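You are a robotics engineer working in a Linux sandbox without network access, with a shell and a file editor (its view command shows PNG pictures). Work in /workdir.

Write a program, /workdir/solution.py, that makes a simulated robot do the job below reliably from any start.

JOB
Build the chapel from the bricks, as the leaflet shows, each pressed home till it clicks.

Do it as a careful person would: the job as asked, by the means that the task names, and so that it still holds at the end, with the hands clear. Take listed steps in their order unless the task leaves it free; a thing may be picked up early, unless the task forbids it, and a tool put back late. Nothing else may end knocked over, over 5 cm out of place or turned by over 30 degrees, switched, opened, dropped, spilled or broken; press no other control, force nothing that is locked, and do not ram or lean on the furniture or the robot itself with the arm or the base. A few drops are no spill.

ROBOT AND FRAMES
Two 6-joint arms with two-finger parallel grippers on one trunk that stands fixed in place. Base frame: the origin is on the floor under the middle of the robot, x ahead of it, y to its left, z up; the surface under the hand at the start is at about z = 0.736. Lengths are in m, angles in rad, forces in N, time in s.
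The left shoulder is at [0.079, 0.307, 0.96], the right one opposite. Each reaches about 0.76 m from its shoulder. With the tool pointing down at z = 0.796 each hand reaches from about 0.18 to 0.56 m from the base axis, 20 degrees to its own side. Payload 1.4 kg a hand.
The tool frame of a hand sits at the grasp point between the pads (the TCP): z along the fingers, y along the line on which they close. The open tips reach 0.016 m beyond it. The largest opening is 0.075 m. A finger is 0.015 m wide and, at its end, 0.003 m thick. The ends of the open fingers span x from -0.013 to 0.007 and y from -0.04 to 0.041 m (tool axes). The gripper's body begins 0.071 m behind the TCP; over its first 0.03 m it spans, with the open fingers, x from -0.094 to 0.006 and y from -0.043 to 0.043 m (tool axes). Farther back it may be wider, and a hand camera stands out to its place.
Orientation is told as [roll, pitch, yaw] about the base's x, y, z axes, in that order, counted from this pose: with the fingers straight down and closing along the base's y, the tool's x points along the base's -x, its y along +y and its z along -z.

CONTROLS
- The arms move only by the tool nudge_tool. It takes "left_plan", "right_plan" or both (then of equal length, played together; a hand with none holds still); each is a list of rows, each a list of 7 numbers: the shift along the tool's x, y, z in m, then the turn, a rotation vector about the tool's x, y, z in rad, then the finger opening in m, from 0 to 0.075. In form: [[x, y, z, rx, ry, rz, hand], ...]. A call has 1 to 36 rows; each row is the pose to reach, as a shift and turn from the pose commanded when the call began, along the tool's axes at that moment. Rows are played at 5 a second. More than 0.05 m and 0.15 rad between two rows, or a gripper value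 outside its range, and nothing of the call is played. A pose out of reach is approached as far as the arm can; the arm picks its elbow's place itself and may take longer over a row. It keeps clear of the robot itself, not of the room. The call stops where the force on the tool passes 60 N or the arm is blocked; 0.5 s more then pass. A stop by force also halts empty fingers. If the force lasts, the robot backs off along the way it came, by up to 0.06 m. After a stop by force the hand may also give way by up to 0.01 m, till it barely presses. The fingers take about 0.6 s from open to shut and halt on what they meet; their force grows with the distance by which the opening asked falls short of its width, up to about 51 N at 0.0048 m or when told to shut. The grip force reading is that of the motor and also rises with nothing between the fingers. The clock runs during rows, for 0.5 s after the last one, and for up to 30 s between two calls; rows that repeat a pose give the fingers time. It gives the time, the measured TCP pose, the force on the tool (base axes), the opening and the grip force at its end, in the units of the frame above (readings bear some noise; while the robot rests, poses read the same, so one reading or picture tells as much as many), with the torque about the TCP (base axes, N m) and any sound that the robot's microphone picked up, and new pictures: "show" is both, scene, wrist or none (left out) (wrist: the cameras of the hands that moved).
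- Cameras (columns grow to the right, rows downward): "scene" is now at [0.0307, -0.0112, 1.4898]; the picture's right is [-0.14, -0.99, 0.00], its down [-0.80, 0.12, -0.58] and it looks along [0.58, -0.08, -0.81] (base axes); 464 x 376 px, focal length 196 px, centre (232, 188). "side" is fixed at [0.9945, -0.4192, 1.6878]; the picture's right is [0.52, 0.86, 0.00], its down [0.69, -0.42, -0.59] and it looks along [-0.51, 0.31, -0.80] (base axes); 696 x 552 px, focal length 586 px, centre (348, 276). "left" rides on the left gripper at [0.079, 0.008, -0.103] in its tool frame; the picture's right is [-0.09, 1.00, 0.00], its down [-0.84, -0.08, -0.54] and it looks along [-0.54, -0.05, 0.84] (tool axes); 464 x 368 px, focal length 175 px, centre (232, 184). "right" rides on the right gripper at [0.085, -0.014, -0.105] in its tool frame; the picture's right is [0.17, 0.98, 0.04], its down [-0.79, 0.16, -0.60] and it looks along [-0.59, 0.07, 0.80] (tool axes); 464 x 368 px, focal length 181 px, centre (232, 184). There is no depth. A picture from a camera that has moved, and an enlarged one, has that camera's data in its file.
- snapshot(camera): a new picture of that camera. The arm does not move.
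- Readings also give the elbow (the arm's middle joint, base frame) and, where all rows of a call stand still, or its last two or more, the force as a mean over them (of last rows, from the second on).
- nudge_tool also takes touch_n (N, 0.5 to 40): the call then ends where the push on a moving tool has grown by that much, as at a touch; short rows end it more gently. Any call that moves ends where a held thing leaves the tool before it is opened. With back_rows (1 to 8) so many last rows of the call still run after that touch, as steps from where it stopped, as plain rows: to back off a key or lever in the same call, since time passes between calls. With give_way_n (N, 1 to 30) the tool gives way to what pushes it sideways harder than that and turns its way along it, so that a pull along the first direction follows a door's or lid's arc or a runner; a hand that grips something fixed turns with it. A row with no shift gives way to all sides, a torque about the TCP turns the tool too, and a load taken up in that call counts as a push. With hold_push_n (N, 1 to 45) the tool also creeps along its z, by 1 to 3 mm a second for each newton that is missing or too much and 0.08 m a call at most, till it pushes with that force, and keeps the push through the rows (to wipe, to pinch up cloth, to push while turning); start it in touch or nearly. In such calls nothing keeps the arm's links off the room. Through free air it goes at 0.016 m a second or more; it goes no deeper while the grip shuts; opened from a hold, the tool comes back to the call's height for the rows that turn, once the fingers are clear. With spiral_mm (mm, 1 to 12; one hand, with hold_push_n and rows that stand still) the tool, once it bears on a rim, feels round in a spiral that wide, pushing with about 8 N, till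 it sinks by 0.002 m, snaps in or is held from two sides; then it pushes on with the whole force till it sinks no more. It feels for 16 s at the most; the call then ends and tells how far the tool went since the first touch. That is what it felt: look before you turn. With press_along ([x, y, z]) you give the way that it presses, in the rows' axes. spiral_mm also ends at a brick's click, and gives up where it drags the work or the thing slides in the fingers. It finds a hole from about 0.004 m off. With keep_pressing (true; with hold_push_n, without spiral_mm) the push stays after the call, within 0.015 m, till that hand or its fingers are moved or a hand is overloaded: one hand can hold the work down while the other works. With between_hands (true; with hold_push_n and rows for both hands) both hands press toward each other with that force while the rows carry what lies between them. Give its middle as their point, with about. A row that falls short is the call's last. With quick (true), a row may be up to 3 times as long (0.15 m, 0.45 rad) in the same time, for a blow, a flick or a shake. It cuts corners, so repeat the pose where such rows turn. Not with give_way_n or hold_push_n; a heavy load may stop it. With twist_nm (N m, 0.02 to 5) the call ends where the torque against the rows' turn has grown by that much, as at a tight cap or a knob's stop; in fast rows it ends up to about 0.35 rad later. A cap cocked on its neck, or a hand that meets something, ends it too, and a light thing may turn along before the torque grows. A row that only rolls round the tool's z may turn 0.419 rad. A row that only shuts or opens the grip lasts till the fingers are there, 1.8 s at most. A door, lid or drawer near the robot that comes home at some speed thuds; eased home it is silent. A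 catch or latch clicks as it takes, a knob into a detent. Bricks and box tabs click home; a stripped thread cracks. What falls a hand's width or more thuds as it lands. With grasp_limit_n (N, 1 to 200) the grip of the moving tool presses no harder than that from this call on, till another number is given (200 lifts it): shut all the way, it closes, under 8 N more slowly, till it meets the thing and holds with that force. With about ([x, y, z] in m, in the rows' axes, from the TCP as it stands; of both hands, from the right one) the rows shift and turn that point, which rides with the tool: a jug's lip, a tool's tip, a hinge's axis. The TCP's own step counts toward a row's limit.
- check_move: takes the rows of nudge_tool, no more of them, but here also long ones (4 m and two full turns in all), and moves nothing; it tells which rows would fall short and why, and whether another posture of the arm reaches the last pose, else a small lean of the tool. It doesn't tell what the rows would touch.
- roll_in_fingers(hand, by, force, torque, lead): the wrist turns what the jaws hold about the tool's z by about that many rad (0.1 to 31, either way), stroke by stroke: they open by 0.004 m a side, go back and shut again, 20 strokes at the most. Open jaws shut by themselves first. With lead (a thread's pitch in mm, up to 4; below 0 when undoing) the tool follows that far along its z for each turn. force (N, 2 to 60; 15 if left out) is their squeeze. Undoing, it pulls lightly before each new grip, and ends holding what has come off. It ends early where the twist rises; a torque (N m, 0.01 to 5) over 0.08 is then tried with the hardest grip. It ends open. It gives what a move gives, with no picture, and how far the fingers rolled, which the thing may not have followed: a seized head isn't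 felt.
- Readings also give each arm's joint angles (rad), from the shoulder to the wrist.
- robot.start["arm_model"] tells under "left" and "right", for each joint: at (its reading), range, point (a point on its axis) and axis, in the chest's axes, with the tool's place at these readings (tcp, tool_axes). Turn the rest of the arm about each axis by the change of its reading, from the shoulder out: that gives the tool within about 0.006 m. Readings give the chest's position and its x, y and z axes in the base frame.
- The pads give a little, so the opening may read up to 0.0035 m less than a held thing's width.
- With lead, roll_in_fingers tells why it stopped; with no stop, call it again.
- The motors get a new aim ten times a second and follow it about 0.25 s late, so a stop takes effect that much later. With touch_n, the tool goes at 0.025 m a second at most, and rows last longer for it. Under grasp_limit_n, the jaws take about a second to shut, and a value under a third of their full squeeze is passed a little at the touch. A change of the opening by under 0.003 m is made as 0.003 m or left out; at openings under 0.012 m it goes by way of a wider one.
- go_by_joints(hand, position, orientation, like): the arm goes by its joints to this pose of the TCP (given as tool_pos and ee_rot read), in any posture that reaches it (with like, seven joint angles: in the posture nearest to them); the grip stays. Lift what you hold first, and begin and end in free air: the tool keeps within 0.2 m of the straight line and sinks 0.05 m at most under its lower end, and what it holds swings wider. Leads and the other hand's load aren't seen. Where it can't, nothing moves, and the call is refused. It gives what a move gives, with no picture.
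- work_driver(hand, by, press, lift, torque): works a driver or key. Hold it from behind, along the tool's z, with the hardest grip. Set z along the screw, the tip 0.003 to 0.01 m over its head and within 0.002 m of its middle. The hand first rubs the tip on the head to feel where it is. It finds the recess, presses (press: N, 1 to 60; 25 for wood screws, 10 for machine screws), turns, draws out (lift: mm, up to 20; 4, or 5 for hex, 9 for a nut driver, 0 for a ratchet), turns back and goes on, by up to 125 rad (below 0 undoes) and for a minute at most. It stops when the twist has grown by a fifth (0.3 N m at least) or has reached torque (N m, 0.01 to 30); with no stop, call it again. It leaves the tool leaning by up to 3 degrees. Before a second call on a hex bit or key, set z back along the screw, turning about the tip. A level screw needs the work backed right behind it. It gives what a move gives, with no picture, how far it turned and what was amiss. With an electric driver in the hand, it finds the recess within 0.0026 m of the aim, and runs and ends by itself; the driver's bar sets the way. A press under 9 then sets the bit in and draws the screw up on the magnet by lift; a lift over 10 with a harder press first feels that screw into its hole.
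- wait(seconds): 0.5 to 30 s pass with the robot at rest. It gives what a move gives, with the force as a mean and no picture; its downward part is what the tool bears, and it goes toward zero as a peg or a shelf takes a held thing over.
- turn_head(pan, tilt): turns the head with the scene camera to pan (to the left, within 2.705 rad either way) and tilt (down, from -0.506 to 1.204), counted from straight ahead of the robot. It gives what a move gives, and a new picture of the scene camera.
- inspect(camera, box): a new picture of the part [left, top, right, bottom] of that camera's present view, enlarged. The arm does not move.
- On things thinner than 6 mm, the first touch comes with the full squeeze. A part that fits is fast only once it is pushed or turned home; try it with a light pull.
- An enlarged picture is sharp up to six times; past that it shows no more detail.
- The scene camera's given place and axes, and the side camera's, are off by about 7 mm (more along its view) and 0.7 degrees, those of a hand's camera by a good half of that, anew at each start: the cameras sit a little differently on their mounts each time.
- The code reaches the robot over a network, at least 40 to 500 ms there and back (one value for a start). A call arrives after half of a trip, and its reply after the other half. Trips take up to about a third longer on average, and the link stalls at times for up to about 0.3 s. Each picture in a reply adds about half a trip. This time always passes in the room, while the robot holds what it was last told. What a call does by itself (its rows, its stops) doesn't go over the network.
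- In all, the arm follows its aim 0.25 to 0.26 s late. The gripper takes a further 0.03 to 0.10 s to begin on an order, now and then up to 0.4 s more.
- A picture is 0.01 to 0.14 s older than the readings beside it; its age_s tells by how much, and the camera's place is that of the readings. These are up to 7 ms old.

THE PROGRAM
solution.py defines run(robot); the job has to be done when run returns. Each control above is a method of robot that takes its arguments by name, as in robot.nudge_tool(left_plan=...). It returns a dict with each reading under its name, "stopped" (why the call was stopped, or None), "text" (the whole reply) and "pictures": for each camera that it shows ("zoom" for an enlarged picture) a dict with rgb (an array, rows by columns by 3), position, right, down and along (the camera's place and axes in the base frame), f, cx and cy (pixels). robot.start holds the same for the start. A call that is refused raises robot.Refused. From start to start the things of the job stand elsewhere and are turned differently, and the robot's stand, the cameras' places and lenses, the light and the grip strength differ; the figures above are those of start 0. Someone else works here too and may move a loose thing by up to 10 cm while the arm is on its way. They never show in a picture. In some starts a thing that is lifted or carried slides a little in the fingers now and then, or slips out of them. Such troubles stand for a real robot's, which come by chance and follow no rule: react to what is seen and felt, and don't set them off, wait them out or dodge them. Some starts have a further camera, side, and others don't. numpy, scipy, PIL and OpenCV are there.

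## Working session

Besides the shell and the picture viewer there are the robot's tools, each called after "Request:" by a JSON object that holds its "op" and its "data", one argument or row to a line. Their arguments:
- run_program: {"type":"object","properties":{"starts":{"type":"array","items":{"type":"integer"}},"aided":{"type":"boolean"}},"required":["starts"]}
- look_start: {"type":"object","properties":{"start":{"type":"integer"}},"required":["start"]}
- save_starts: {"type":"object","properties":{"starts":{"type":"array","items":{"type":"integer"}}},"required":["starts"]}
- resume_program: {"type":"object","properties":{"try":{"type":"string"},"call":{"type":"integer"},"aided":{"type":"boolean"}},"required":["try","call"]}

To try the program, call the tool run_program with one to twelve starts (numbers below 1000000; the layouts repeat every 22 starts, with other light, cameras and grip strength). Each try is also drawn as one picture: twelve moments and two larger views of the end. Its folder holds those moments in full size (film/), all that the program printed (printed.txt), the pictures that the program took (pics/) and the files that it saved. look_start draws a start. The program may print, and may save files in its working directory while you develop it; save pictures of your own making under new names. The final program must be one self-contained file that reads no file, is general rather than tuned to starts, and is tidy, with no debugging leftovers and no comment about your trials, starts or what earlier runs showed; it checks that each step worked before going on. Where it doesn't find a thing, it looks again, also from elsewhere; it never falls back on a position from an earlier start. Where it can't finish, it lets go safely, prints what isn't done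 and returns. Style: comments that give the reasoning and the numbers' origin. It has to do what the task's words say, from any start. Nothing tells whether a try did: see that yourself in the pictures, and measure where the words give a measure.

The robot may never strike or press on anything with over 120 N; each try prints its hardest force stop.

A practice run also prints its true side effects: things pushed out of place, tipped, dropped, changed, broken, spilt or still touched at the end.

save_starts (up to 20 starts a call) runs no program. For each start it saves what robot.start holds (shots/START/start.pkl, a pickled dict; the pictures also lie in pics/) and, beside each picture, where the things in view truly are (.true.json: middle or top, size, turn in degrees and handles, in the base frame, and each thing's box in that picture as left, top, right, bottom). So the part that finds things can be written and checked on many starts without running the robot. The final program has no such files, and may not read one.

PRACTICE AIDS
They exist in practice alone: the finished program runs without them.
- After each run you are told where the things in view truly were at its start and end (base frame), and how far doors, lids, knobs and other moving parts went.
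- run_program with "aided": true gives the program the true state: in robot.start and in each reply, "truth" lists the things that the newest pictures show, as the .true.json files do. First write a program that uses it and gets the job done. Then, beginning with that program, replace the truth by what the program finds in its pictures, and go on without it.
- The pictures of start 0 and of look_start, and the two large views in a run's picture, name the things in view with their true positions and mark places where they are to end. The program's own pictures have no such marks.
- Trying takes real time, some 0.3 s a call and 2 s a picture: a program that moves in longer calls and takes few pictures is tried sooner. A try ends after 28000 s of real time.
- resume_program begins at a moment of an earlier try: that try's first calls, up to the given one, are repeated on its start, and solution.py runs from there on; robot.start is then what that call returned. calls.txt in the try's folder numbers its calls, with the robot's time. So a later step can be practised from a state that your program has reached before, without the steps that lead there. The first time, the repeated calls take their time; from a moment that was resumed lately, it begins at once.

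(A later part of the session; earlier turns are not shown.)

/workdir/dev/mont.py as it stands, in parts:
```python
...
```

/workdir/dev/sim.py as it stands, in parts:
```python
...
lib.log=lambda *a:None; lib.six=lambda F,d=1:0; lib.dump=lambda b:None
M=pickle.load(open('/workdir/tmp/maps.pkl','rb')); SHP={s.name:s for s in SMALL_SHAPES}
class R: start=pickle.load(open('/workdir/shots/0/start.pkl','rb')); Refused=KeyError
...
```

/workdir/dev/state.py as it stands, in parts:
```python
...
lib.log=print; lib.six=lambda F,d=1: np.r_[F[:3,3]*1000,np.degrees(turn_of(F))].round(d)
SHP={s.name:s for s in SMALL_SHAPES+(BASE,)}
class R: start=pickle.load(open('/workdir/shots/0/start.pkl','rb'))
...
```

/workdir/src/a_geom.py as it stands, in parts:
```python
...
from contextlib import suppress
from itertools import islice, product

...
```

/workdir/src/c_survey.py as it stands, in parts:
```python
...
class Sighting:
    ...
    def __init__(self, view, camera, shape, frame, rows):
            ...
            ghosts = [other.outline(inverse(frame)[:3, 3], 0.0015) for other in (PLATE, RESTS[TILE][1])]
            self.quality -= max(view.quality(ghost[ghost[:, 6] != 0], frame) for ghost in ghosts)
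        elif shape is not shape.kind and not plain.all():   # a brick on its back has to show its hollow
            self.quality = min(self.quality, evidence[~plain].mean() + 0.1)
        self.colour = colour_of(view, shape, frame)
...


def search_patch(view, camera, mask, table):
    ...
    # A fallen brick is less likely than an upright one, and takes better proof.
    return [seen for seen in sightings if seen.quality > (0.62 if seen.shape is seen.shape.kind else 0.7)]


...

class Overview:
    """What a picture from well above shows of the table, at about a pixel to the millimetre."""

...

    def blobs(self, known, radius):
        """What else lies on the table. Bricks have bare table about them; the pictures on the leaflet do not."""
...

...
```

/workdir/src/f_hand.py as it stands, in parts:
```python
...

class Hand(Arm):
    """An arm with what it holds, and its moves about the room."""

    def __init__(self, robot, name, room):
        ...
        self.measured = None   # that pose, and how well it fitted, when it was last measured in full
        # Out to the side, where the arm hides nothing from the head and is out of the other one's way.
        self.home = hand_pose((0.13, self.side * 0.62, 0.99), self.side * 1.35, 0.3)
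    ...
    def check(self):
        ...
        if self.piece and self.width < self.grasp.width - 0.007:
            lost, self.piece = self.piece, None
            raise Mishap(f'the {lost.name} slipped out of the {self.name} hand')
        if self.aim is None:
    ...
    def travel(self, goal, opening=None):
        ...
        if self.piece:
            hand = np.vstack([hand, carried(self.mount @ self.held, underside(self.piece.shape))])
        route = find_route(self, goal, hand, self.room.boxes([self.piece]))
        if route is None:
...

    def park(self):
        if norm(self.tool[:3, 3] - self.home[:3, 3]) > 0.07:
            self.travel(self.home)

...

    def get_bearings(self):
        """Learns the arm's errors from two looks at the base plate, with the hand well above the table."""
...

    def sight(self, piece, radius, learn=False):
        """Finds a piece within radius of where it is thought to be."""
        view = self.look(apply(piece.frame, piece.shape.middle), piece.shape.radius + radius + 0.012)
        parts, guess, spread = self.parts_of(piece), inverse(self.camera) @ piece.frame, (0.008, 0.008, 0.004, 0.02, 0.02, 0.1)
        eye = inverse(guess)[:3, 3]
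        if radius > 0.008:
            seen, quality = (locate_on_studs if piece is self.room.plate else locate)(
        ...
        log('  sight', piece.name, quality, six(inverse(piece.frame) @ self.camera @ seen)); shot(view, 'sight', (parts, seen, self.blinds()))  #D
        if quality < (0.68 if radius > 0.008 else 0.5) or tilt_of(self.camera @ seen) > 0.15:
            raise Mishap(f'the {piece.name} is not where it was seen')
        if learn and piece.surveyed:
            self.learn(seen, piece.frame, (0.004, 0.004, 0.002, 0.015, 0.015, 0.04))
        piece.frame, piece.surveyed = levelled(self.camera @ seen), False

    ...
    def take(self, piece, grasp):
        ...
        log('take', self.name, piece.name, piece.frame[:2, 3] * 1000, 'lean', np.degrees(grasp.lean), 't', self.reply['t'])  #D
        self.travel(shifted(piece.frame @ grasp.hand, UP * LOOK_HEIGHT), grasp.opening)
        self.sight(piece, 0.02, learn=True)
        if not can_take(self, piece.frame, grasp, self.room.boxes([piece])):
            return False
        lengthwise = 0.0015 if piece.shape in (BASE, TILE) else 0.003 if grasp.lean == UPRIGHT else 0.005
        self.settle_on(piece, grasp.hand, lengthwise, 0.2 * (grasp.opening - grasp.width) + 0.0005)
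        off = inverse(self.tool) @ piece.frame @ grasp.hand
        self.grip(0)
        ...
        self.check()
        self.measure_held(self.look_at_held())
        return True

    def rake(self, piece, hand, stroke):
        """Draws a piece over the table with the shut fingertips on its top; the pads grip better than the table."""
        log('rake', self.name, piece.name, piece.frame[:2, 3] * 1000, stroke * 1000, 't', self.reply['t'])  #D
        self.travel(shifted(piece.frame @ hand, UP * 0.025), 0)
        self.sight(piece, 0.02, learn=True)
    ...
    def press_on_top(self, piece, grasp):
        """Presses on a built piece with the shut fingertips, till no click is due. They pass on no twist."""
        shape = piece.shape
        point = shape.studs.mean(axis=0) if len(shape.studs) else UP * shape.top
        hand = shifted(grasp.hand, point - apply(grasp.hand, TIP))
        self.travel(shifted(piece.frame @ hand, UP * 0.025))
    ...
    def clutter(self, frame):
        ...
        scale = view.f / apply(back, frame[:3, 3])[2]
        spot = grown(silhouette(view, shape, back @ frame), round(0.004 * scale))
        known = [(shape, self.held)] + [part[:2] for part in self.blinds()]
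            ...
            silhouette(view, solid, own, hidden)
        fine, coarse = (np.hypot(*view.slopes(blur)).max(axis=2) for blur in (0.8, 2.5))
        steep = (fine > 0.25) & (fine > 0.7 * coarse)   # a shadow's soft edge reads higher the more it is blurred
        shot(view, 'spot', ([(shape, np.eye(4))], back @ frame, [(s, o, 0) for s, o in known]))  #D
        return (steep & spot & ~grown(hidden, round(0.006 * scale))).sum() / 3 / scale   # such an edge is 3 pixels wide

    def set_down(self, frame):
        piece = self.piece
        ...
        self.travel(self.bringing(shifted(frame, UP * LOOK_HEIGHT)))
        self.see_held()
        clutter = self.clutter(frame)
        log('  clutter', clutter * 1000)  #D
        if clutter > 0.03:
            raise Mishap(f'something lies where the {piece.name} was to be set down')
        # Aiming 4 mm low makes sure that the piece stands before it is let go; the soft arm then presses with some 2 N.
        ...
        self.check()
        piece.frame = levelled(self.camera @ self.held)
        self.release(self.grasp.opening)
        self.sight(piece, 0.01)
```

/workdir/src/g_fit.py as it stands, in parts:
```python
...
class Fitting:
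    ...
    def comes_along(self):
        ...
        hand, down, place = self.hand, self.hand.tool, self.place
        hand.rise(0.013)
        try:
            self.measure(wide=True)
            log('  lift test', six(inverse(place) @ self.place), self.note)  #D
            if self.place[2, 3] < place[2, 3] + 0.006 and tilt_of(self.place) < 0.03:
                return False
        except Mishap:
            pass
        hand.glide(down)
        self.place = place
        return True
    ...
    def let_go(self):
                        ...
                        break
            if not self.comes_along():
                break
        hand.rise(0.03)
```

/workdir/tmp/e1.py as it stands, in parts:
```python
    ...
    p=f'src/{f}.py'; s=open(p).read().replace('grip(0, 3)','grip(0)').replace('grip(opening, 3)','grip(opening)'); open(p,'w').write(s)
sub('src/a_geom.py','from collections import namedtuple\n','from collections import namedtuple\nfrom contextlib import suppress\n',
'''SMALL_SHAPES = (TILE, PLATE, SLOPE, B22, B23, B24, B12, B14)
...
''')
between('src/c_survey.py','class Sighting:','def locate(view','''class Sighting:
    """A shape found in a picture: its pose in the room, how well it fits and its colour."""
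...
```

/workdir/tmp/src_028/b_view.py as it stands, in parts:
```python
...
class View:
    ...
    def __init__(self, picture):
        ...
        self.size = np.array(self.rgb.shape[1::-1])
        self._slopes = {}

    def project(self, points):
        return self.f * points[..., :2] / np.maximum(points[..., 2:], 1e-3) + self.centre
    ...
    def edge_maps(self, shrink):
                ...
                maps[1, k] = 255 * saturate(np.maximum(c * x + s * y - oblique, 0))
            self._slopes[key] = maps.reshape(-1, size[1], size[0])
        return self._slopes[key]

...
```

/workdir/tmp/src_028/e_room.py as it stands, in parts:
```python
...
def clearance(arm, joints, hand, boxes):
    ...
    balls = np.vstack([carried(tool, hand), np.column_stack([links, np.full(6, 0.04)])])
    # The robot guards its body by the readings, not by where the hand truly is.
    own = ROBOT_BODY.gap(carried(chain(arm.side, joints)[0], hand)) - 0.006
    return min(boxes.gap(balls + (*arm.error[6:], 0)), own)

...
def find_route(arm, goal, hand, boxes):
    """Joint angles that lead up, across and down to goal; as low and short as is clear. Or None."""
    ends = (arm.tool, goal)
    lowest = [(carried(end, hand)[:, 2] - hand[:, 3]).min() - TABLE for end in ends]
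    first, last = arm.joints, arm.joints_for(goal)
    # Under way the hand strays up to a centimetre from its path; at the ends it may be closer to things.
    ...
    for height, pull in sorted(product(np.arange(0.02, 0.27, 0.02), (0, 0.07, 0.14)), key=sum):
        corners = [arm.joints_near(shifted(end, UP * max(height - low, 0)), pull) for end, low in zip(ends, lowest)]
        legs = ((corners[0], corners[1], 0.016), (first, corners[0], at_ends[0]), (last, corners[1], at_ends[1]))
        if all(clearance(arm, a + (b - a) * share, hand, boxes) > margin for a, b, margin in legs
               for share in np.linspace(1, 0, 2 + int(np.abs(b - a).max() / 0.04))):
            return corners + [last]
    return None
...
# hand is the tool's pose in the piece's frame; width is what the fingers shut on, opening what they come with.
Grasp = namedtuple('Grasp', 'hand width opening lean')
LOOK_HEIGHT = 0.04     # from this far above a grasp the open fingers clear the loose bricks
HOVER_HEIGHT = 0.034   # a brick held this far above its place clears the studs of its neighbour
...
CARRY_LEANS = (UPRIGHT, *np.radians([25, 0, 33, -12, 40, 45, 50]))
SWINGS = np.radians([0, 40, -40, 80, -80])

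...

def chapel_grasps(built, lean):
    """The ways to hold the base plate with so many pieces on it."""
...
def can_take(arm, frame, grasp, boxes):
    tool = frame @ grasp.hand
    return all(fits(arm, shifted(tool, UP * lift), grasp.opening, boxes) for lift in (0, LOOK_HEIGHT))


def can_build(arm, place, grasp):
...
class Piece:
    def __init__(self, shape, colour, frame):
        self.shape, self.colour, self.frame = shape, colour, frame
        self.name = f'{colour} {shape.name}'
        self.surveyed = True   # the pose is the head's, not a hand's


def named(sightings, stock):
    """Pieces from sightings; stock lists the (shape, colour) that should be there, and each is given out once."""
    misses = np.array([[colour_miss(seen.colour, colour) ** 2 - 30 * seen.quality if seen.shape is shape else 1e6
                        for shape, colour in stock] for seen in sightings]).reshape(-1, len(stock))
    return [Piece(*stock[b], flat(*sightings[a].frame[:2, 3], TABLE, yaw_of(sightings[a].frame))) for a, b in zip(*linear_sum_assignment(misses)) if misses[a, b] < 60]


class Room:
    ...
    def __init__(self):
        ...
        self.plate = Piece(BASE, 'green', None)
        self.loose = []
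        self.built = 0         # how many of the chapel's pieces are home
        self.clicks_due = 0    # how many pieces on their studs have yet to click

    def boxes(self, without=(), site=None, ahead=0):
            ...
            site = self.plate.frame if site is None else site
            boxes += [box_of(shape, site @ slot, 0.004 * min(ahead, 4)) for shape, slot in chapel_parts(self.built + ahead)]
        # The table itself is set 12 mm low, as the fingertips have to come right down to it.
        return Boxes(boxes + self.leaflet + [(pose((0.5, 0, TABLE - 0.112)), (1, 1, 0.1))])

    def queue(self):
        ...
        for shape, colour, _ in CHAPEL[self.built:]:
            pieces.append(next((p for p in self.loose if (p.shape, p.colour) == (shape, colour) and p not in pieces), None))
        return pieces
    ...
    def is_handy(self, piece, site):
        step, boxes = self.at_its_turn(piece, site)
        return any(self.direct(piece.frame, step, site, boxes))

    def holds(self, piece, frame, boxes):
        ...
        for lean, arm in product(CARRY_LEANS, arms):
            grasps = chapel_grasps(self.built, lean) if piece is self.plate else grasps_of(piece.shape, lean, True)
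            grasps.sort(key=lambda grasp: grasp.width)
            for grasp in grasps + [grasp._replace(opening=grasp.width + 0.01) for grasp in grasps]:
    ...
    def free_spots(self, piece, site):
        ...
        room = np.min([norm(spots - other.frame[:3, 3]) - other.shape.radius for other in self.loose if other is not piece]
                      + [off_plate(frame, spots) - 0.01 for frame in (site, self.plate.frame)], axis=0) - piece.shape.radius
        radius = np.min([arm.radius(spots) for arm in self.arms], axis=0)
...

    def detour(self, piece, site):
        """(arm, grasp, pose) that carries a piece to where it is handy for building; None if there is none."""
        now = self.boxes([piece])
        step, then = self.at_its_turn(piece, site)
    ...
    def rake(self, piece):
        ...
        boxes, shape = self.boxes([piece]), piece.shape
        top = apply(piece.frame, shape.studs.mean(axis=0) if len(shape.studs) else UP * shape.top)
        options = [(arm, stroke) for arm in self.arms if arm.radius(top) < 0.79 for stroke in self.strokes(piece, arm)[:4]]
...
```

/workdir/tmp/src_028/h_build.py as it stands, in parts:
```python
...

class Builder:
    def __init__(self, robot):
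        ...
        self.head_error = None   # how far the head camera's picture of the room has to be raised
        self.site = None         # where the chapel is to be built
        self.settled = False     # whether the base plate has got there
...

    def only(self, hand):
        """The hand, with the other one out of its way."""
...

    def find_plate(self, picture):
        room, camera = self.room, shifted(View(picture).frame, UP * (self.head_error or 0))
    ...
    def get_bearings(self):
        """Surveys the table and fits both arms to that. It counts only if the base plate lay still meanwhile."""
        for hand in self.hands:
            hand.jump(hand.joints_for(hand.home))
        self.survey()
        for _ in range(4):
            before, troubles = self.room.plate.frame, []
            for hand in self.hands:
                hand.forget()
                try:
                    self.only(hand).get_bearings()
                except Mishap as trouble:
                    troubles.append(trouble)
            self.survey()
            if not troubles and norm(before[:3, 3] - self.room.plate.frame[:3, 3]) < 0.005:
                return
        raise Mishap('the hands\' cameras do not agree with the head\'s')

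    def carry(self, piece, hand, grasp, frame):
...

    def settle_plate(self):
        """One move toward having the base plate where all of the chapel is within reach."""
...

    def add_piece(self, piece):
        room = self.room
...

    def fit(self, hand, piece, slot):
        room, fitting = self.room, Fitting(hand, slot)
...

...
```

```bash
cd /workdir; cat > tmp/e2.py <<'E'
import sys; sys.path.insert(0,'dev')
from ed import *
sub('src/c_survey.py',
"self.quality -= max(view.quality(ghost[ghost[:, 6] != 0], frame) for ghost in ghosts)",
"self.quality = min(self.quality, *(1.1 - view.quality(ghost[ghost[:, 6] != 0], frame) for ghost in ghosts))",
"if seen.quality > (0.62 if seen.shape is seen.shape.kind else 0.7)]",
"if seen.quality > 0.62 and (seen.shape in RESTS or seen.quality > 0.7 and seen.worth > 35)]",
'''class Overview:
''','''def chapel_support(view, frame, count, blinds=()):
    """How well the picture bears out that so many pieces are built, with the base plate near frame."""
    rows = seen_edges(chapel_parts(count), frame, 0.0015, blinds)
    return view.support(rows, view.refine(rows, frame, [0.002] * 3 + [0.01] * 3, reaches=(0.0018, 0.0014, 0.001)))


def tinted(view, colour):
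    """The pixels that may show this plastic, in glare or in shade."""
    logs = np.log(cv2.GaussianBlur(view.rgb.astype(np.float32), (0, 0), 1) + 12)
    tint, own = logs[..., ::2] - logs[..., 1:2], np.array(COLOURS[colour][0][1:])
    tint = tint - np.median(tint[norm(tint) <= max(0.3, norm(tint).min())], axis=0)   # the table is grey
    return norm(tint - own * np.clip(tint @ own / (own @ own), 0.25, 2)[..., None]) < 0.1 + 0.25 * norm(tint)


def tumbled_trials(view, shape, place):
    """Poses of a shape near a place, in all turns some 15 degrees apart; those that match the edge maps best first."""
    shrink, trials = max(1, round(0.0016 * view.f / place[2])), []
    sight = Rotation.align_vectors([place], [UP])[0].as_matrix()
    for k in range(200):   # a spiral that covers the sphere evenly
        around, down = k * np.pi * (3 - np.sqrt(5)) % (2 * np.pi), np.arccos(1 - (k + 0.5) / 100)
        if around < shape.kind.period:
            tipped = pose(turn=(0, down, 0)) @ pose(-shape.kind.middle, around * UP)
            rows, own = seen_edges([(shape, np.eye(4))], pose(place, sight) @ tipped, 0.004), []
            for spin in np.radians(np.arange(0, 360, 12)):
                frame = pose(place, sight) @ pose(turn=spin * UP) @ tipped
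                scores = view.slide(rows, frame, 14, shrink)
                shift = shrink * (np.array(np.unravel_index(scores.argmax(), scores.shape))[::-1] - 14)
                own.append(((scores.max() - 0.2) * np.sqrt(len(rows)), shifted(frame, np.append(shift * place[2] / view.f, 0))))
            trials += sorted(own, key=lambda trial: -trial[0])[:2]
    return [frame for _, frame in sorted(trials, key=lambda trial: -trial[0])]


def find_strayed(view, camera, table, kind, colour, known):
    """The best sighting of a piece that may lie at any tilt and on anything; or None.

    known lists what else is in the picture, as (solid, pose in the camera's frame, colour).
    """
    unit = max(1, round(0.001 * view.f / (camera[2, 3] - table)))   # about a millimetre
    own = tinted(view, colour) & ~grown(silhouettes(view, [part for part in known if part[2] in (colour, None)]), 2 * unit)
    others = silhouettes(view, known)
    busy = saturate(np.hypot(*view.slopes(0.8)).max(axis=2) / 2) * own * ~(grown(others, 3 * unit) & ~grown(others, -3 * unit))
    busy = cv2.GaussianBlur(busy, (0, 0), 12 * unit)
    masked, shape, blinds = view.within(grown(own, 2 * unit)), Fallen(kind, (0, 0, 0)), [(*part[:2], 0) for part in known]
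    sightings, enough = [], 0.4 * busy.max()
    for _ in range(3):
        pixel = np.array(np.unravel_index(busy.argmax(), busy.shape))[::-1]
        if busy.max() <= enough:
            break
        cv2.circle(busy, pixel.tolist(), 30 * unit, 0, -1)
        ray = np.outer(np.arange(0.04, 0.6, 0.003), view.ray(pixel))
        blocked = np.any([solid.hides(inverse(frame)[:3, 3], apply(inverse(frame), ray)) for solid, frame, _ in known]
                         + [apply(camera, ray)[:, 2] < table], axis=0)
        for frame in tumbled_trials(masked, shape, ray[blocked.argmax() - 5])[:20]:
            for reaches in ((0.004, 0.003, 0.0025, 0.002), (0.002, 0.0015, 0.0012, 0.001)):
                rows = seen_edges([(shape, np.eye(4))], frame, 0.0015, blinds)
                frame = view.refine(rows, frame, [0.01] * 3 + [0.2] * 3, reaches) if len(rows) else frame
            shown = silhouettes(view, [(shape, frame)])
            if len(rows) > 50 and own[shown].sum() > 0.6 * shown.sum() and apply(camera @ frame, shape.corners)[:, 2].min() > table - 0.007:
                sightings.append(Sighting(view, camera, shape, frame, rows))
    sightings = [seen for seen in sightings if seen.quality > 0.72 and colour_miss(seen.colour, colour) < 7]
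    return max(sightings, key=lambda seen: seen.worth, default=None)


class Overview:
''',
"""        elif shape is not shape.kind and not plain.all():   # a brick on its back has to show its hollow
""","""        elif shape not in RESTS and not plain.all():   # a brick on its back has to show its hollow
""")
sub('src/b_view.py',
"        self._slopes = {}\n","        self.mask = np.ones(self.rgb.shape[:2], bool)   # where the search sees edges\n        self._slopes = {}\n",
'''    def project(self, points):''','''    def within(self, mask):
        view = copy(self)
        view.mask, view._slopes = mask, {}
        return view

    def project(self, points):''',
"            self._slopes[key] = maps.reshape(-1, size[1], size[0])\n",
"            self._slopes[key] = maps.reshape(-1, size[1], size[0]) * self.mask[::shrink, ::shrink][:size[1], :size[0]]\n")
sub('src/a_geom.py','from itertools','from copy import copy\nfrom itertools')

# ---- room
sub('src/e_room.py',
"""    # The robot guards its body by the readings, not by where the hand truly is.
    own = ROBOT_BODY.gap(carried(chain(arm.side, joints)[0], hand)) - 0.006
""","""    # The robot guards its body by the aims, which lead the readings by a centimetre, not by where the hand truly is.
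    own = ROBOT_BODY.gap(carried(chain(arm.side, joints)[0], hand)) - 0.014
""",
"""        if all(clearance(arm, a + (b - a) * share, hand, boxes) > margin for a, b, margin in legs
               for share in np.linspace(1, 0, 2 + int(np.abs(b - a).max() / 0.04))):
""","""        if headroom(arm.tool_at(np.mean(corners, axis=0))) > 0.018 and all(
                clearance(arm, a + (b - a) * share, hand, boxes) > margin for a, b, margin in legs
                for share in np.linspace(1, 0, 2 + int(np.abs(b - a).max() / 0.04))):
""",
"""    ends = (arm.tool, goal)
    lowest = [(carried(end, hand)[:, 2] - hand[:, 3]).min() - TABLE for end in ends]
""","""    def headroom(tool):
        return (carried(tool, hand)[:, 2] - hand[:, 3]).min() - TABLE

""",
"max(height - low, 0)), pull) for end, low in zip(ends, lowest)]","max(height - headroom(end), 0)), pull) for end in (arm.tool, goal)]",
"""Grasp = namedtuple('Grasp', 'hand width opening lean')
""","""# turned, if the piece is to be set down on another face, is its shape and the same grasp as they will be then.
Grasp = namedtuple('Grasp', 'hand width opening lean turned', defaults=[None])
""",
"""SWINGS = ""","""TURN_LEANS = np.radians([-40, 50])   # any further, and the gripper's body or its camera would lie on the table
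SWINGS = """,
'''def chapel_grasps(''','''def grip_height(shape, lean):
    """How high the fingertips are to be on a piece that may have fallen over."""
    if shape.top < 0.012 or shape.kind.sloped and abs(shape.rest[2, 2]) > 0.5:
        return 0.0013 + tip_overhang(lean)
    return max(shape.top - 0.015, 0.007)


def fallen_grasps(shape, lean, turning=False):
    """The ways to hold a fallen piece across the axis of a quarter turn toward upright; with turning, to make that turn."""
    grasps = []
    for goal in sorted([shape.kind] + falls(shape.kind, alike=True), key=lambda goal: goal.top):
        then = shape.rest @ inverse(goal.rest)   # the frame of the next way to lie, in that of the present one
        up = then[:3, 2]
        if abs(up[2]) < 0.01 and goal.rest[2, 2] > shape.rest[2, 2] + 0.5:
            tip = UP * grip_height(shape, lean) + up * (grip_height(goal, 0) + up @ then[:3, 3])
            for way in (-np.sign(lean),) if turning else (1, -1):
                hand = hand_pose(tip, np.arctan2(way * up[1], way * up[0]), lean)
                width = np.ptp(shape.corners @ hand[:3, 1])
                grasp = Grasp(hand, width, min(width + 0.026, WIDEST), lean)
                after = grasp._replace(hand=inverse(then) @ hand, lean=lean + way * np.pi / 2)
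                grasps.append(grasp._replace(turned=(goal, after)) if turning else grasp)
    return grasps


def chapel_grasps(''',
"""    tool = frame @ grasp.hand
    return all(fits(""","""    tool = frame @ grasp.hand
    if any(norm((tool - other)[:3, 3]) < 0.015 and norm(turn_of(inverse(tool) @ other)) < 0.1 for other in arm.failed):
        return False
    return all(fits(""",
"""        self.name = f'{colour} {shape.name}'
        self.surveyed = True   # the pose is the head's, not a hand's
""","""        self.name, self.sort = f'{colour} {shape.kind.name}', (shape.kind, colour)
        self.surveyed = True   # the pose is the head's, not a hand's
        self.perched = False   # it lies on something or leans against it
        self.lost = False      # it has turned out not to be there
""",
"if seen.shape is shape else 1e6","if seen.shape.kind is shape else 1e6",
"""    return [Piece(*stock[b], flat(*sightings[a].frame[:2, 3], TABLE, yaw_of(sightings[a].frame))) for a, b in zip(*linear_sum_assignment(misses)) if misses[a, b] < 60]
""","""    pairs = [(sightings[a], stock[b][1]) for a, b in zip(*linear_sum_assignment(misses)) if misses[a, b] < 60]
    return [Piece(seen.shape, colour, flat(*seen.frame[:2, 3], TABLE, yaw_of(seen.frame))) for seen, colour in pairs]


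def strayed_piece(kind, colour, frame):
    \"\"\"A piece from the pose of a brick that may lie any way up.\"\"\"
    shape = max([kind] + falls(kind, alike=True), key=lambda shape: shape.rest[2, :3] @ frame[2, :3])
    frame = frame @ inverse(shape.rest)
    piece = Piece(shape, colour, frame)
    piece.surveyed, piece.perched = False, tilt_of(frame) > 0.08 or frame[2, 3] > TABLE + 0.004
    if not piece.perched:
        piece.frame = levelled(frame)
    return piece
""",
"""            boxes += [box_of(shape, site @ slot, 0.004 * min(ahead, 4)) for shape, slot in chapel_parts(self.built + ahead)]
        # The table itself is set 12 mm low, as the fingertips have to come right down to it.
""","""            parts = chapel_parts(self.built + ahead)
            if any(piece and piece.perched for piece in without):
                parts[0] = BASE, pose(-0.012 * UP)
            boxes += [box_of(shape, site @ slot, 0.004 * min(ahead, 4)) for shape, slot in parts]
        # What a piece lies on is set 12 mm low, as the fingertips have to come right down to it.
""",
"if (p.shape, p.colour) == (shape, colour) and","if p.sort == (shape, colour) and",
"        return any(self.direct(piece.frame, step, site, boxes))\n",
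"        return piece.shape is step.shape and not piece.perched and any(self.direct(piece.frame, step, site, boxes))\n",
"""            grasps = chapel_grasps(self.built, lean) if piece is self.plate else grasps_of(piece.shape, lean, True)
""","""            grasps = (chapel_grasps(self.built, lean) if piece is self.plate else
                      grasps_of(piece.shape, lean, True) if piece.shape in RESTS else fallen_grasps(piece.shape, lean))
""",
'''    def detour(self, piece, site):
        """(arm, grasp, pose) that carries a piece to where it is handy for building; None if there is none."""
''','''    def righting(self, piece, site):
        """(arm, grasp, pose) that gives a fallen piece a quarter turn, or else carries it to where that can be done. Or None."""
        boxes, spots = self.boxes([piece]), self.free_spots(piece, site)[:80]
        turning = [grasp for lean in TURN_LEANS for grasp in fallen_grasps(piece.shape, lean, True)]
        turning.sort(key=lambda grasp: grasp.turned[0].top)   # the lower it stands, the surer

        def turns(frame):
            arms = [arm for arm in sorted(self.arms, key=lambda arm: arm.radius(frame[:3, 3])) if arm.radius(frame[:3, 3]) < 0.74]
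            return ((arm, grasp) for grasp, arm in product(turning, arms) if can_take(arm, frame, grasp, boxes))

        def landings(arm, grasp):
            frames = (facing(arm, grasp, spot, swing) for spot, swing in product(spots, SWINGS))
            return (frame for frame in frames if all(can_take(arm, frame @ off, grasp, boxes) for off in ASTRAY))

        for arm, grasp in turns(piece.frame):
            for frame in landings(arm, grasp.turned[1]):
                return arm, grasp, frame
        for arm, grasp in islice(self.holds(piece, piece.frame, boxes), 5):
            for frame in landings(arm, grasp):
                if all(any(turns(frame @ off)) for off in ASTRAY):
                    return arm, grasp, frame
        return None

    def detour(self, piece, site):
        """(arm, grasp, pose) that carries a piece to where it is handy for building; None if there is none."""
        if piece.shape not in RESTS:
            return self.righting(piece, site)
''',
"apply(piece.frame, shape.studs.mean(axis=0) if len(shape.studs) else UP * shape.top)","apply(piece.frame, shape.crown)")

# ---- hand
sub('src/f_hand.py',
"""        # Out to the side,""","""        self.failed = []       # the tool's poses in grasps that have gone wrong lately
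        # Out to the side,""",
"""            lost, self.piece = self.piece, None
            raise Mishap(f'the {lost.name} slipped""","""            piece, self.piece = self.piece, None
            piece.lost = True
            raise Mishap(f'the {piece.name} slipped""",
"""            hand = np.vstack([hand, carried(self.mount @ self.held, underside(self.piece.shape))])
""","""            points = np.vstack([underside(self.piece.shape), np.pad(self.piece.shape.corners, ((0, 0), (0, 1)))])
            hand = np.vstack([hand, carried(self.mount @ self.held, points)])
""",
'''    def sight(self, piece, radius, learn=False):''','''    def scenery(self):
        """All that is known to be about, as (solid, pose in the camera's frame, colour)."""
        room, back = self.room, inverse(self.camera)
        parts = [(piece.shape, back @ piece.frame, piece.colour) for piece in room.loose + [room.plate] if piece is not self.piece]
        if self.piece is not room.plate:
            parts += [(shape, back @ room.plate.frame @ slot, colour) for shape, colour, slot in CHAPEL[:room.built]]
        return parts + [(finger, frame, None) for finger, frame, _ in self.blinds()]

    def search(self, point, swing, sorts):
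        """Looks at a point, heading outward but for swing, for a piece of one of these sorts. None if it sees none."""
        heading, boxes = np.arctan2(*self.outward(point)[1::-1]) + swing, self.room.boxes()
        tools = (hand_pose(apply(flat(*point, heading), (-back, 0, up)), heading, lean)
                 for back in (0, 0.04, 0.08, 0.12, 0.16) for up in (0.08, 0.12, 0.16) for lean in (0, UPRIGHT))
        tool = next((tool for tool in tools if fits(self, tool, WIDEST, boxes, 0.025)), None)
        if tool is None:
            return None
        self.travel(tool, WIDEST)
        view = self.look(point, 0.12)
        keep(dict(view=dict(view.__dict__), camera=self.camera, sorts=[(k.name, c) for k, c in sorts], known=[(getattr(s, 'name', 1 if s is FINGERS[1] else -1), f, c) for s, f, c in self.scenery()]), 'seek')  #D
        for kind, colour in sorts:
            seen = find_strayed(view, self.camera, TABLE, kind, colour, self.scenery())
            log('  search', self.name, swing, colour, kind.name, seen and (seen.quality, seen.worth, six(inverse(self.room.plate.frame) @ seen.frame)))  #D
            if seen:
                return strayed_piece(kind, colour, seen.frame)
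        return None

    def sight(self, piece, radius, learn=False):''',
"""        parts, guess, spread = self.parts_of(piece), inverse(self.camera) @ piece.frame, (0.008, 0.008, 0.004, 0.02, 0.02, 0.1)
        eye = inverse(guess)[:3, 3]
""","""        parts, guess, tipping = self.parts_of(piece), inverse(self.camera) @ piece.frame, 0.06 if piece.perched else 0.02
        eye, spread = inverse(guess)[:3, 3], (0.008, 0.008, 0.004, tipping, tipping, 0.1)
""",
""" or tilt_of(self.camera @ seen) > 0.15:
""",""" or tilt_of(inverse(guess) @ seen) > 0.15:
            piece.lost = True
""",
"piece.frame, piece.surveyed = levelled(self.camera @ seen), False","piece.frame, piece.surveyed = self.camera @ seen if piece.perched else levelled(self.camera @ seen), False",
"""        self.travel(shifted(piece.frame @ grasp.hand, UP * LOOK_HEIGHT), grasp.opening)
        self.sight(piece, 0.02, learn=True)
        if not can_take(self, piece.frame, grasp, self.room.boxes([piece])):
            return False
        lengthwise = 0.0015 if piece.shape in (BASE, TILE) else 0.003 if grasp.lean == UPRIGHT else 0.005
        self.settle_on(piece, grasp.hand, lengthwise, 0.2 * (grasp.opening - grasp.width) + 0.0005)
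""","""        lengthwise = (0.0015 if piece.shape in (BASE, TILE) else 0.002 if piece.shape not in RESTS else
                      0.003 if grasp.lean == UPRIGHT else 0.005)
        try:
            self.travel(shifted(piece.frame @ grasp.hand, UP * LOOK_HEIGHT), grasp.opening)
            self.sight(piece, 0.02, learn=True)
            if not can_take(self, piece.frame, grasp, self.room.boxes([piece])):
                return False
            self.settle_on(piece, grasp.hand, lengthwise, 0.2 * (grasp.opening - grasp.width) + 0.0005)
        except Mishap:
            self.failed.append(piece.frame @ grasp.hand)
            raise
""",
"""        self.measure_held(self.look_at_held())
        return True
""","""        self.measure_held(self.look_at_held())
        if grasp.turned:
            piece.shape, self.grasp = grasp.turned
            self.held = self.held @ grasp.hand @ inverse(self.grasp.hand)
            self.measured = self.held, self.measured[1]
        return True
""",
"""        shape = piece.shape
        point = shape.studs.mean(axis=0) if len(shape.studs) else UP * shape.top
""","""        point = piece.shape.crown
""",
"        piece.frame = levelled(self.camera @ self.held)\n","        piece.frame, piece.perched = levelled(self.camera @ self.held), False\n")
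between('src/f_hand.py',"        spot = grown(silhouette(view","        fine, coarse",'''        spot = grown(silhouettes(view, [(shape, back @ frame)]), round(0.004 * scale))
        hidden = silhouettes(view, self.scenery() + [(part, self.held @ slot) for part, slot in self.parts_of(self.piece)])
''')
sub('src/f_hand.py',"back @ frame, [(s, o, 0) for s, o in known]))","back @ frame, []))")

# ---- fit
sub('src/g_fit.py',
"""        hand.rise(0.013)
        try:
""","""        hand.rise(0.013)
        self.place = shifted(place, UP * 0.005)
        try:
""",
"""        except Mishap:
            pass
""","""        except Mishap:
            if self.room.clicks_due:   # neither seen nor heard: the chapel has been moved away
                raise
""",
"""            if not self.comes_along():
                break
        hand.rise(0.03)
""","""            if not self.comes_along():
                break
        hand.rise(0.03)

    def has_stayed(self):
        \"\"\"Whether the chapel, seen from above after letting go, looks more like one with the new piece than without.\"\"\"
        hand, built = self.hand, self.room.built
        view = hand.look(self.place[:3, 3], 0.07)
        seen, quality = locate(view, self.parts + [(self.shape, np.eye(4))], inverse(hand.camera) @ self.place, 0.007,
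                               self.SPREAD, blinds=hand.blinds())
        without, with_it = (chapel_support(view, seen @ inverse(self.slot), count, hand.blinds()) for count in (built, built + 1))
        log('  stayed', quality, with_it - without); shot(view, 'stay', (self.parts + [(self.shape, np.eye(4))], seen, hand.blinds()))  #D
        return quality > 0.6 and with_it > without
""")

# ---- builder
between('src/h_build.py',"        self.site = None         #","    def only(",'''        self.oriented = False    # whether both arms have been fitted to that picture
        self.site = None         # where the chapel is to be built
        self.settled = False     # whether the base plate has got there
        self.misread = []        # places where a hand did not find what the head had seen
        self.unsearched = []     # places where the hands are yet to look for pieces that the head misses

''')
between('src/h_build.py',"    def find_plate(","    def get_bearings(",'''    def find_chapel(self, picture):
        """Finds the base plate, and checks that the last few pieces are still on it."""
        room, view = self.room, View(picture)
        camera = shifted(view.frame, UP * (self.head_error or 0))
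        frame = Overview(picture, camera, TABLE).base_plate(chapel_parts(room.built))
        if frame is None:
            raise Mishap('the base plate is not in sight')
        if self.head_error is None:
            self.head_error = TABLE - frame[2, 3]
        counts = range(max(room.built - 4, 0), room.built + 1)
        log('audit', room.built, [round(chapel_support(view, inverse(camera) @ frame, count)) for count in counts])  #D
        room.built = max(counts, key=lambda count: chapel_support(view, inverse(camera) @ frame, count) + 8 * count)
        # Till the first piece is on it, either long side may be the front; it is to face the robot.
        half_turn = np.pi * (room.built == 0 and frame[1, 0] > 0)
        room.plate.frame, room.plate.surveyed = flat(*frame[:2, 3], TABLE, yaw_of(frame) + half_turn), True

    def missing(self):
        """The sorts of the pieces that ought to lie on the table but are not known to."""
        room = self.room
        sorts = [step[:2] for step in CHAPEL[room.built:]] + list(SPARES)
        for piece in set(room.loose + [hand.piece for hand in self.hands]) - {None, room.plate}:
            sorts.remove(piece.sort)
        return sorts

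    def survey(self):
        room, held, known = self.room, [hand.piece for hand in self.hands], []
        self.only(None)
        picture = self.overview()
        keep(dict(picture, head_error=self.head_error, built=room.built), 'survey')  #D
        if room.plate not in held:
            self.find_chapel(picture)
            known = [(shape, room.plate.frame @ slot) for shape, slot in chapel_parts(room.built)]
        overview = Overview(picture, shifted(View(picture).frame, UP * self.head_error), TABLE)
        room.outline, room.leaflet = overview.outline, overview.leaflet(known)
        former, room.loose = [piece for piece in room.loose if piece not in held], []
        self.misread += [piece.frame[:2, 3] for piece in former if piece.lost and piece.surveyed]
        room.loose = named([seen for seen in overview.loose_pieces(known)
                            if all(norm(seen.frame[:2, 3] - place) > 0.006 for place in self.misread)], self.missing())
        # A piece that is hidden, or hard to make out from here, is taken to lie where it lay.
        for piece in former:
            alone = all(norm((piece.frame - other.frame)[:3, 3]) > 0.015 for other in room.loose)
            if alone and not piece.lost and piece.sort in self.missing() and not overview.is_bare(piece.shape, piece.frame):
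                room.loose.append(piece)
        room.loose.sort(key=lambda piece: norm((piece.frame - room.plate.frame)[:3, 3]))
        leftovers = overview.leftovers(known + [(piece.shape, piece.frame) for piece in room.loose])
        self.unsearched = [room.plate.frame[:3, 3]] + leftovers[:3]
        log('survey', len(room.loose), 'missing', [(c, k.name) for k, c in self.missing()], 'fallen', [p.shape.name for p in room.loose if p.shape not in RESTS], 'plate', six(room.plate.frame), 'leftovers', np.round(leftovers[:3], 2).tolist())  #D

    def search(self, sorts):
        """Looks with the hands' cameras, from all round, at the next place where a missing piece may be."""
        for swing, hand in product((0, 1.3, -0.8), self.hands):
            piece = self.only(hand).search(self.unsearched[0], -swing * hand.side, sorts)
            if piece:
                self.room.loose.insert(0, piece)
                return
        del self.unsearched[0]

''')
sub('src/h_build.py',
"""        for hand in self.hands:
            hand.jump(hand.joints_for(hand.home))
        self.survey()
        for _ in range(4):
            before, troubles = self.room.plate.frame, []
            for hand in self.hands:
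                hand.forget()
                try:
                    self.only(hand).get_bearings()
                except Mishap as trouble:
                    troubles.append(trouble)
            self.survey()
            if not troubles and norm(before[:3, 3] - self.room.plate.frame[:3, 3]) < 0.005:
                return
        raise Mishap('the hands\\' cameras do not agree with the head\\'s')
""","""        before = self.room.plate.frame
        for hand in self.hands:
            hand.forget()
            self.only(hand).get_bearings()
        self.survey()
        self.oriented = norm(footprint(BASE, before).mean(axis=0) - self.room.plate.frame[:2, 3]) < 0.005
""".replace("footprint(BASE, before).mean(axis=0)","before[:2, 3]"),
"Surveys the table and fits both arms to that. It counts","Fits both arms to the head's picture of the table. That counts")
between('src/h_build.py',"    def settle_plate(","    def add_piece(",'''    def move_plate(self):
        room, plan = self.room, self.room.plate_carry(self.site)
        if plan is None:
            raise Impasse('the base plate cannot be taken')
        if self.carry(room.plate, *plan):
            self.survey()
            self.settled = room.suits(room.plate.frame)

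    def fetch(self, pieces, site):
        """One move that makes any of these pieces handier; False if there is none."""
        room = self.room
        for piece in pieces:
            plan = room.detour(piece, site)
            if plan:
                self.carry(piece, *plan)
                return True
        for piece in pieces:
            plan = None if any(room.holds(piece, piece.frame, room.boxes([piece]))) else room.rake(piece)
            if plan:
                self.only(plan[0]).rake(piece, *plan[1:])
                return True
        return False

''')
between('src/h_build.py',"    def fit(self",None,'''    def fit(self, hand, piece, slot):
        room, fitting = self.room, Fitting(hand, slot)
        room.clicks_due = 1
        try:
            fitting.seat()
            if not room.clicks_due and not piece.shape.narrow:
                fitting.slide_back(self.site)
        except Mishap:
            log('  trouble', __import__('sys').exc_info()[1])  #D
            # A piece that the studs have taken must not be carried off: the chapel would come along.
            if not (hand.piece and fitting.offset is not None and fitting.offset[2, 3] < 0.02 and fitting.comes_along()):
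                raise
        room.loose.remove(piece)
        room.built += 1
        fitting.let_go()
        piece.frame = levelled(fitting.place)
        if room.clicks_due or room.built == len(CHAPEL) or piece.shape in (TILE, SLOPE):   # no later piece presses on these
            hand.press_on_top(piece, hand.grasp)
        log('BUILT', room.built, piece.name, 't', hand.reply['t'], 'due', room.clicks_due)  #D

    def next_move(self):
        room = self.room
        missing = [sort for sort in dict.fromkeys(self.missing()) if sort not in SPARES]
        if missing and self.unsearched:
            return self.search(missing)
        if self.site is None:
            self.site = room.choose_site()
            if self.site is None:
                raise Impasse('there is no room to build within reach')
            self.settled = self.site is room.plate.frame
            log('site', six(self.site), self.settled)  #D
        site, queue = room.plate.frame if self.settled else self.site, room.queue()
        blocking = [piece for piece in queue if piece and (piece.perched or not self.settled and piece in room.in_the_way(site))]
        if self.fetch(blocking, site):
            return None
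        if not self.settled:
            if room.in_the_way(site, 0.004):
                raise Impasse('there is no room for the base plate')
            return self.move_plate()
        # Pieces that lie awkwardly are fetched first, while the chapel is still low and no obstacle.
        awkward = [piece for piece in queue if piece and not room.is_handy(piece, site)]
        if self.fetch(awkward, site):
            return None
        if queue[0] is None:
            raise Impasse(f'no {CHAPEL[room.built].colour} {CHAPEL[room.built].shape.name} is in sight')
        if queue[0] in awkward:
            self.settled = False
            raise Impasse(f'the {queue[0].name} is out of reach')
        return self.add_piece(queue[0])

    def lift_hands(self):
        for hand in self.hands:
            if not hand.is_parked():
                hand.rise()

    def look_again(self):
        """Lifts the hands clear, surveys the table and puts down what they hold."""
        self.lift_hands()
        self.survey()
        self.settled = self.settled and self.room.suits(self.room.plate.frame)
        if not self.settled:
            self.site = None
        elif norm(self.site[:3, 3] - self.room.plate.frame[:3, 3]) > 0.03:
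            self.site = self.room.plate.frame
        for hand in self.hands:
            if hand.piece:
                frame = self.room.spot_for(hand)
                if frame is None:
                    raise Impasse(f'there is no room to set down the {hand.piece.name}')
                self.only(hand).set_down(frame)
                self.survey()

    def forgive(self):
        self.misread = []
        for hand in self.hands:
            hand.failed = []

    def build(self):
        """Works till the head sees the whole chapel, or till it has long got no further."""
        for hand in self.hands:
            hand.jump(hand.joints_for(hand.home))
        record, patience, unsure = 0, PATIENCE, True
        while patience > 0:
            try:
                if unsure or self.room.built == len(CHAPEL):
                    self.look_again()
                    unsure = False
                if self.room.built == len(CHAPEL):
                    return True
                if self.oriented:
                    self.next_move()
                else:
                    self.get_bearings()
                patience -= 1
            except (Mishap, self.robot.Refused) as trouble:
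                print(f'Looking again: {trouble}')
                log('MISHAP', trouble); dump(self)  #D
                patience, unsure = patience - 5, True
                if isinstance(trouble, Impasse):
                    patience -= 10
                    self.forgive()
            if self.room.built > record:
                record, patience = self.room.built, PATIENCE
                self.forgive()
        return False

    def give_up(self):
        """Lowers what the hands hold till it touches, lets go and takes the hands away."""
        for hand in self.hands:
            with suppress(Mishap, self.robot.Refused):
                if hand.piece:
                    hand.let_down()
            with suppress(Mishap, self.robot.Refused):
                hand.park()
        print('Not done:', ', '.join(f'{colour} {shape.name}' for shape, colour, _ in CHAPEL[self.room.built:])
              or 'the last look at the chapel')


def run(robot):
    builder = Builder(robot)
    if builder.build():
        print('The chapel is built.')
    else:
        builder.give_up()
''')
sub('src/h_build.py',"class Builder:","PATIENCE = 100   # how many moves may go by without a new piece on the chapel; a setback counts as several\n\n\nclass Builder:")
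sub('src/f_hand.py',
'''class Hand(Arm):''','''class Impasse(Mishap):
    """No move is left to try."""


class Hand(Arm):''',
'''    def park(self):
        if norm(self.tool[:3, 3] - self.home[:3, 3]) > 0.07:
''','''    def is_parked(self):
        return norm(self.tool[:3, 3] - self.home[:3, 3]) < 0.07

    def park(self):
        if not self.is_parked():
''',
'''    def set_down(self, frame):''','''    def let_down(self):
        """Sets the held piece on a free spot without looking."""
        frame = self.room.spot_for(self)
        if frame is not None:
            self.travel(self.bringing(shifted(frame, UP * LOOK_HEIGHT)))
            self.glide(self.bringing(frame))
            self.release(self.grasp.opening)

    def set_down(self, frame):''')
sub('src/h_build.py',"Lowers what the hands hold till it touches, lets go and takes the hands away.","Sets down what the hands hold and takes them away.")
sub('src/c_survey.py','''    def blobs(self''','''    def is_bare(self, shape, frame):
        own = self.covered([(shape, frame)])
        return (self.bare & own).sum() > 0.5 * own.sum()

    def blobs(self''')
sub('src/g_fit.py','''        hand.rise(0.03)

    def has_stayed''','''        hand.rise(0.03)
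        if not self.has_stayed():
            raise Mishap(f'the {self.shape.name} is not seen on the chapel')

    def has_stayed''',"for count in (built, built + 1))","for count in (built - 1, built))")
E
python3 tmp/e2.py; sed -i 's/SMALL_SHAPES+(BASE,)/sum(RESTS.values(),[BASE])+[f for k in RESTS for f in falls(k,True)]/; s/s in SMALL_SHAPES}/s in RESTS}/' dev/state.py dev/sim.py; python3 dev/make.py; python3 -m pyflakes solution.py 2>&1 | head
```

```text
2500 lines
python3.13: No module named pyflakes
```

```bash
cd /workdir; cat > tmp/e3.py <<'E'
import sys; sys.path.insert(0,'dev')
from ed import *
sub('src/h_build.py',
"        room.clicks_due = 1\n","        room.clicks_due += 1\n",
"and fitting.comes_along()):\n                raise\n","and fitting.comes_along()):\n                room.clicks_due = 0\n                raise\n",
"""        fitting.let_go()
        piece.frame = levelled(fitting.place)
        if room.clicks_due or room.built == len(CHAPEL) or piece.shape in (TILE, SLOPE):   # no later piece presses on these
            hand.press_on_top(piece, hand.grasp)
        log('BUILT', room.built, piece.name, 't', hand.reply['t'], 'due', room.clicks_due)  #D
""","""        fitting.let_go()

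    def make_firm(self):
        \"\"\"Presses on the newest piece once more if a click is still due, or if no later piece will press on it.\"\"\"
        room, (shape, colour, slot) = self.room, CHAPEL[self.room.built - 1]
        if room.clicks_due or room.built == len(CHAPEL) or shape in (TILE, SLOPE):
            piece = Piece(shape, colour, room.plate.frame @ slot)
            ways = [(hand, grasp) for hand, grasp in product(self.hands, grasps_of(shape)) if can_build(hand, piece.frame, grasp)]
            if ways:
                hand, grasp = min(ways, key=lambda way: (way[0].is_parked(), abs(way[0].joints_for(piece.frame @ way[1].hand)[5])))
                self.only(hand).press_on_top(piece, grasp)
        log('BUILT', room.built, colour, shape.name, 't', max(hand.reply['t'] for hand in self.hands), 'due', room.clicks_due)  #D
        self.firm, room.clicks_due = room.built, 0
""",
"""        # Pieces that lie awkwardly""","""        if self.firm < room.built:
            return self.make_firm()
        # Pieces that lie awkwardly""",
"""        self.misread = []        #""","""        self.firm = 0            # how many of the built pieces need no more pressing
        self.misread = []        #""",
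"""        # Till the first piece""","""        self.firm = min(self.firm, room.built)
        # Till the first piece""",
"if unsure or self.room.built == len(CHAPEL):","if unsure or self.firm == len(CHAPEL):",
"                if self.room.built == len(CHAPEL):","                if self.firm == len(CHAPEL):",
"self.only(hand).set_down(frame)\n","self.only(hand).set_down(frame, just_surveyed=True)\n",
"""        leftovers = overview.leftovers(known + [(piece.shape, piece.frame) for piece in room.loose])
        self.unsearched = [room.plate.frame[:3, 3]] + leftovers[:3]
""","""        room.unknown = overview.leftovers(known + [(piece.shape, piece.frame) for piece in room.loose])
        self.unsearched = [room.plate.frame[:3, 3]] + room.unknown[:3]
""","np.round(leftovers[:3], 2)","np.round(room.unknown, 2)")
sub('src/e_room.py',"        self.loose = []\n","        self.loose = []\n        self.unknown = []      # points where something lies that the head cannot name\n",
"""                      + [off_plate(frame""","""                      + [norm(spots - point) - 0.025 for point in self.unknown]
                      + [off_plate(frame""")
sub('src/f_hand.py',"def set_down(self, frame):","def set_down(self, frame, just_surveyed=False):",
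"""        self.see_held()
        clutter = self.clutter(frame)
        log('  clutter', clutter * 1000)  #D
        if clutter > 0.03:
""","""        with suppress(Mishap):   # a piece that sits oddly in the fingers has to be put down all the same
            self.see_held()
        if not just_surveyed and self.clutter(frame) > 0.03:
""")
E
python3 tmp/e3.py
cat > dev/exp7.py <<'E'

# own fault injection: the fingers are opened over or near the chapel
_hover=Fitting.hover; _inj={}
def _h(self):
    _hover(self); h=self.hand; n=self.room.built
    rng=_inj.setdefault('rng',np.random.default_rng(int(h.robot.start['left_tool_pos'][0]*1e4)))
    if n not in _inj and n<=_LAST:
        _inj[n]=1
        if rng.random()<_P:
            for _ in range(30):
                T=h.bringing(shifted(self.place,[*rng.normal(0,.03,2),rng.uniform(.03,.06)])@pose(turn=np.append(rng.normal(0,.25,2),rng.normal(0,.4))))
                if fits(h,T,.075,self.room.boxes([h.piece]),.02): break
            log('INJECT',n,h.piece.name); h.travel(T); h.grip(.075); h.rise(.03); h.grip(0); h.check()
    if n>_LAST: raise SystemExit
Fitting.hover=_h
_LAST,_P=17,.45
_sv=Builder.survey
def _s(self):
    _sv(self)
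    if 'rng' in _inj and self.missing():
        r=self.robot.nudge_tool(left_plan=[[0]*6+[self.hands[0].opening]],show='scene'); T=r.get('truth') or []
        B=[t for t in T if 'base plate' in t['name']]
        for t in T:
            if B and any(t['name'].startswith(c) for k,c in self.missing()):
                F=flat(*B[0]['centre'][:2],B[0]['foot_top_z'][0],yaw_of(self.room.plate.frame))
                log('TRUE',t['name'][:22],(apply(inverse(F),t['centre'])*1000).round(),'tilt',t.get('tilt'),(np.subtract(t['foot_top_z'],F[2,3])*1000).round())
Builder.survey=_s
E
sed -i 's/SystemExit/KeyboardInterrupt/' dev/exp7.py
cat > tmp/aud.py <<'E'
import sys,glob,time; sys.path.insert(0,'/workdir/dev')
from lib import *
import re
for run in sorted(glob.glob('runs/02[38]_*')):
    B=[(int(m[1]),int(m[2])) for l in open(run+'/trace.txt') if (m:=re.match(r'\[(\d+)\] BUILT (\d+)',l))]; last=None
    for f in sorted(glob.glob(run+'/k*_survey.pkl')):
        n=int(f.split('/k')[1][:3]); b=max([0]+[c for s,c in B if s<n])
        if b==last or b==0: continue
        last=b; p=pickle.load(open(f,'rb')); v=View(p); F=Overview(p,v.frame,TABLE).base_plate(chapel_parts(b))
        if F is None: print(f,'none'); continue
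        s=[chapel_support(v,inverse(v.frame)@F,c) for c in range(max(b-4,0),min(b+3,19))]
        print(f[5:-11],b,np.diff(s).round(),flush=True)
E
python3 tmp/aud.py
```

```text
023_start16/k145 2 [ 117.  140. -151. -131.]
023_start16/k492 16 [  61.   51.   66.   -4. -111.  -33.]
023_start29/k294 10 [ 69. 123. 165. 158. -73. -69.]
023_start36/k277 16 [  82.   38.   68.   69. -179.  -36.]
028_start17/k206 11 [ -3. 131. 152. 160. -64. -97.]
028_start17/k233 12 [ 38. 154. 148. 151. -73.  -2.]
028_start29/k188 10 [ 69. 113. 163. 157. -70. -67.]
028_start29/k254 14 [154. 142.  95.  98. -28. -34.]
028_start29/k369 15 [ 139.   63.   64.  100.  -50. -110.]
```

```bash
cd /workdir; cat > tmp/aud2.py <<'E'
import sys,glob,time; sys.path.insert(0,'/workdir/dev')
from lib import *
p=pickle.load(open('runs/023_start16/k492_survey.pkl','rb')); v=View(p); F=inverse(v.frame)@Overview(p,v.frame,TABLE).base_plate(chapel_parts(16))
u=v.project(apply(F,(0,0,.07))).astype(int); w=View(cropped(p,u-(90,110),u+(90,90))); ims=[]
for c in(14,15,16):
    rows=seen_edges(chapel_parts(c),F,.0015); G=w.refine(rows,F,[.002]*3+[.01]*3,reaches=(.0018,.0014,.001)); ims.append(draw(w,rows,G,None,2,(0,255,255)))
cv2.imwrite('tmp/a.png',np.hstack(ims)[...,::-1])
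E
python3 tmp/aud2.py
```

```text
(no output)
```

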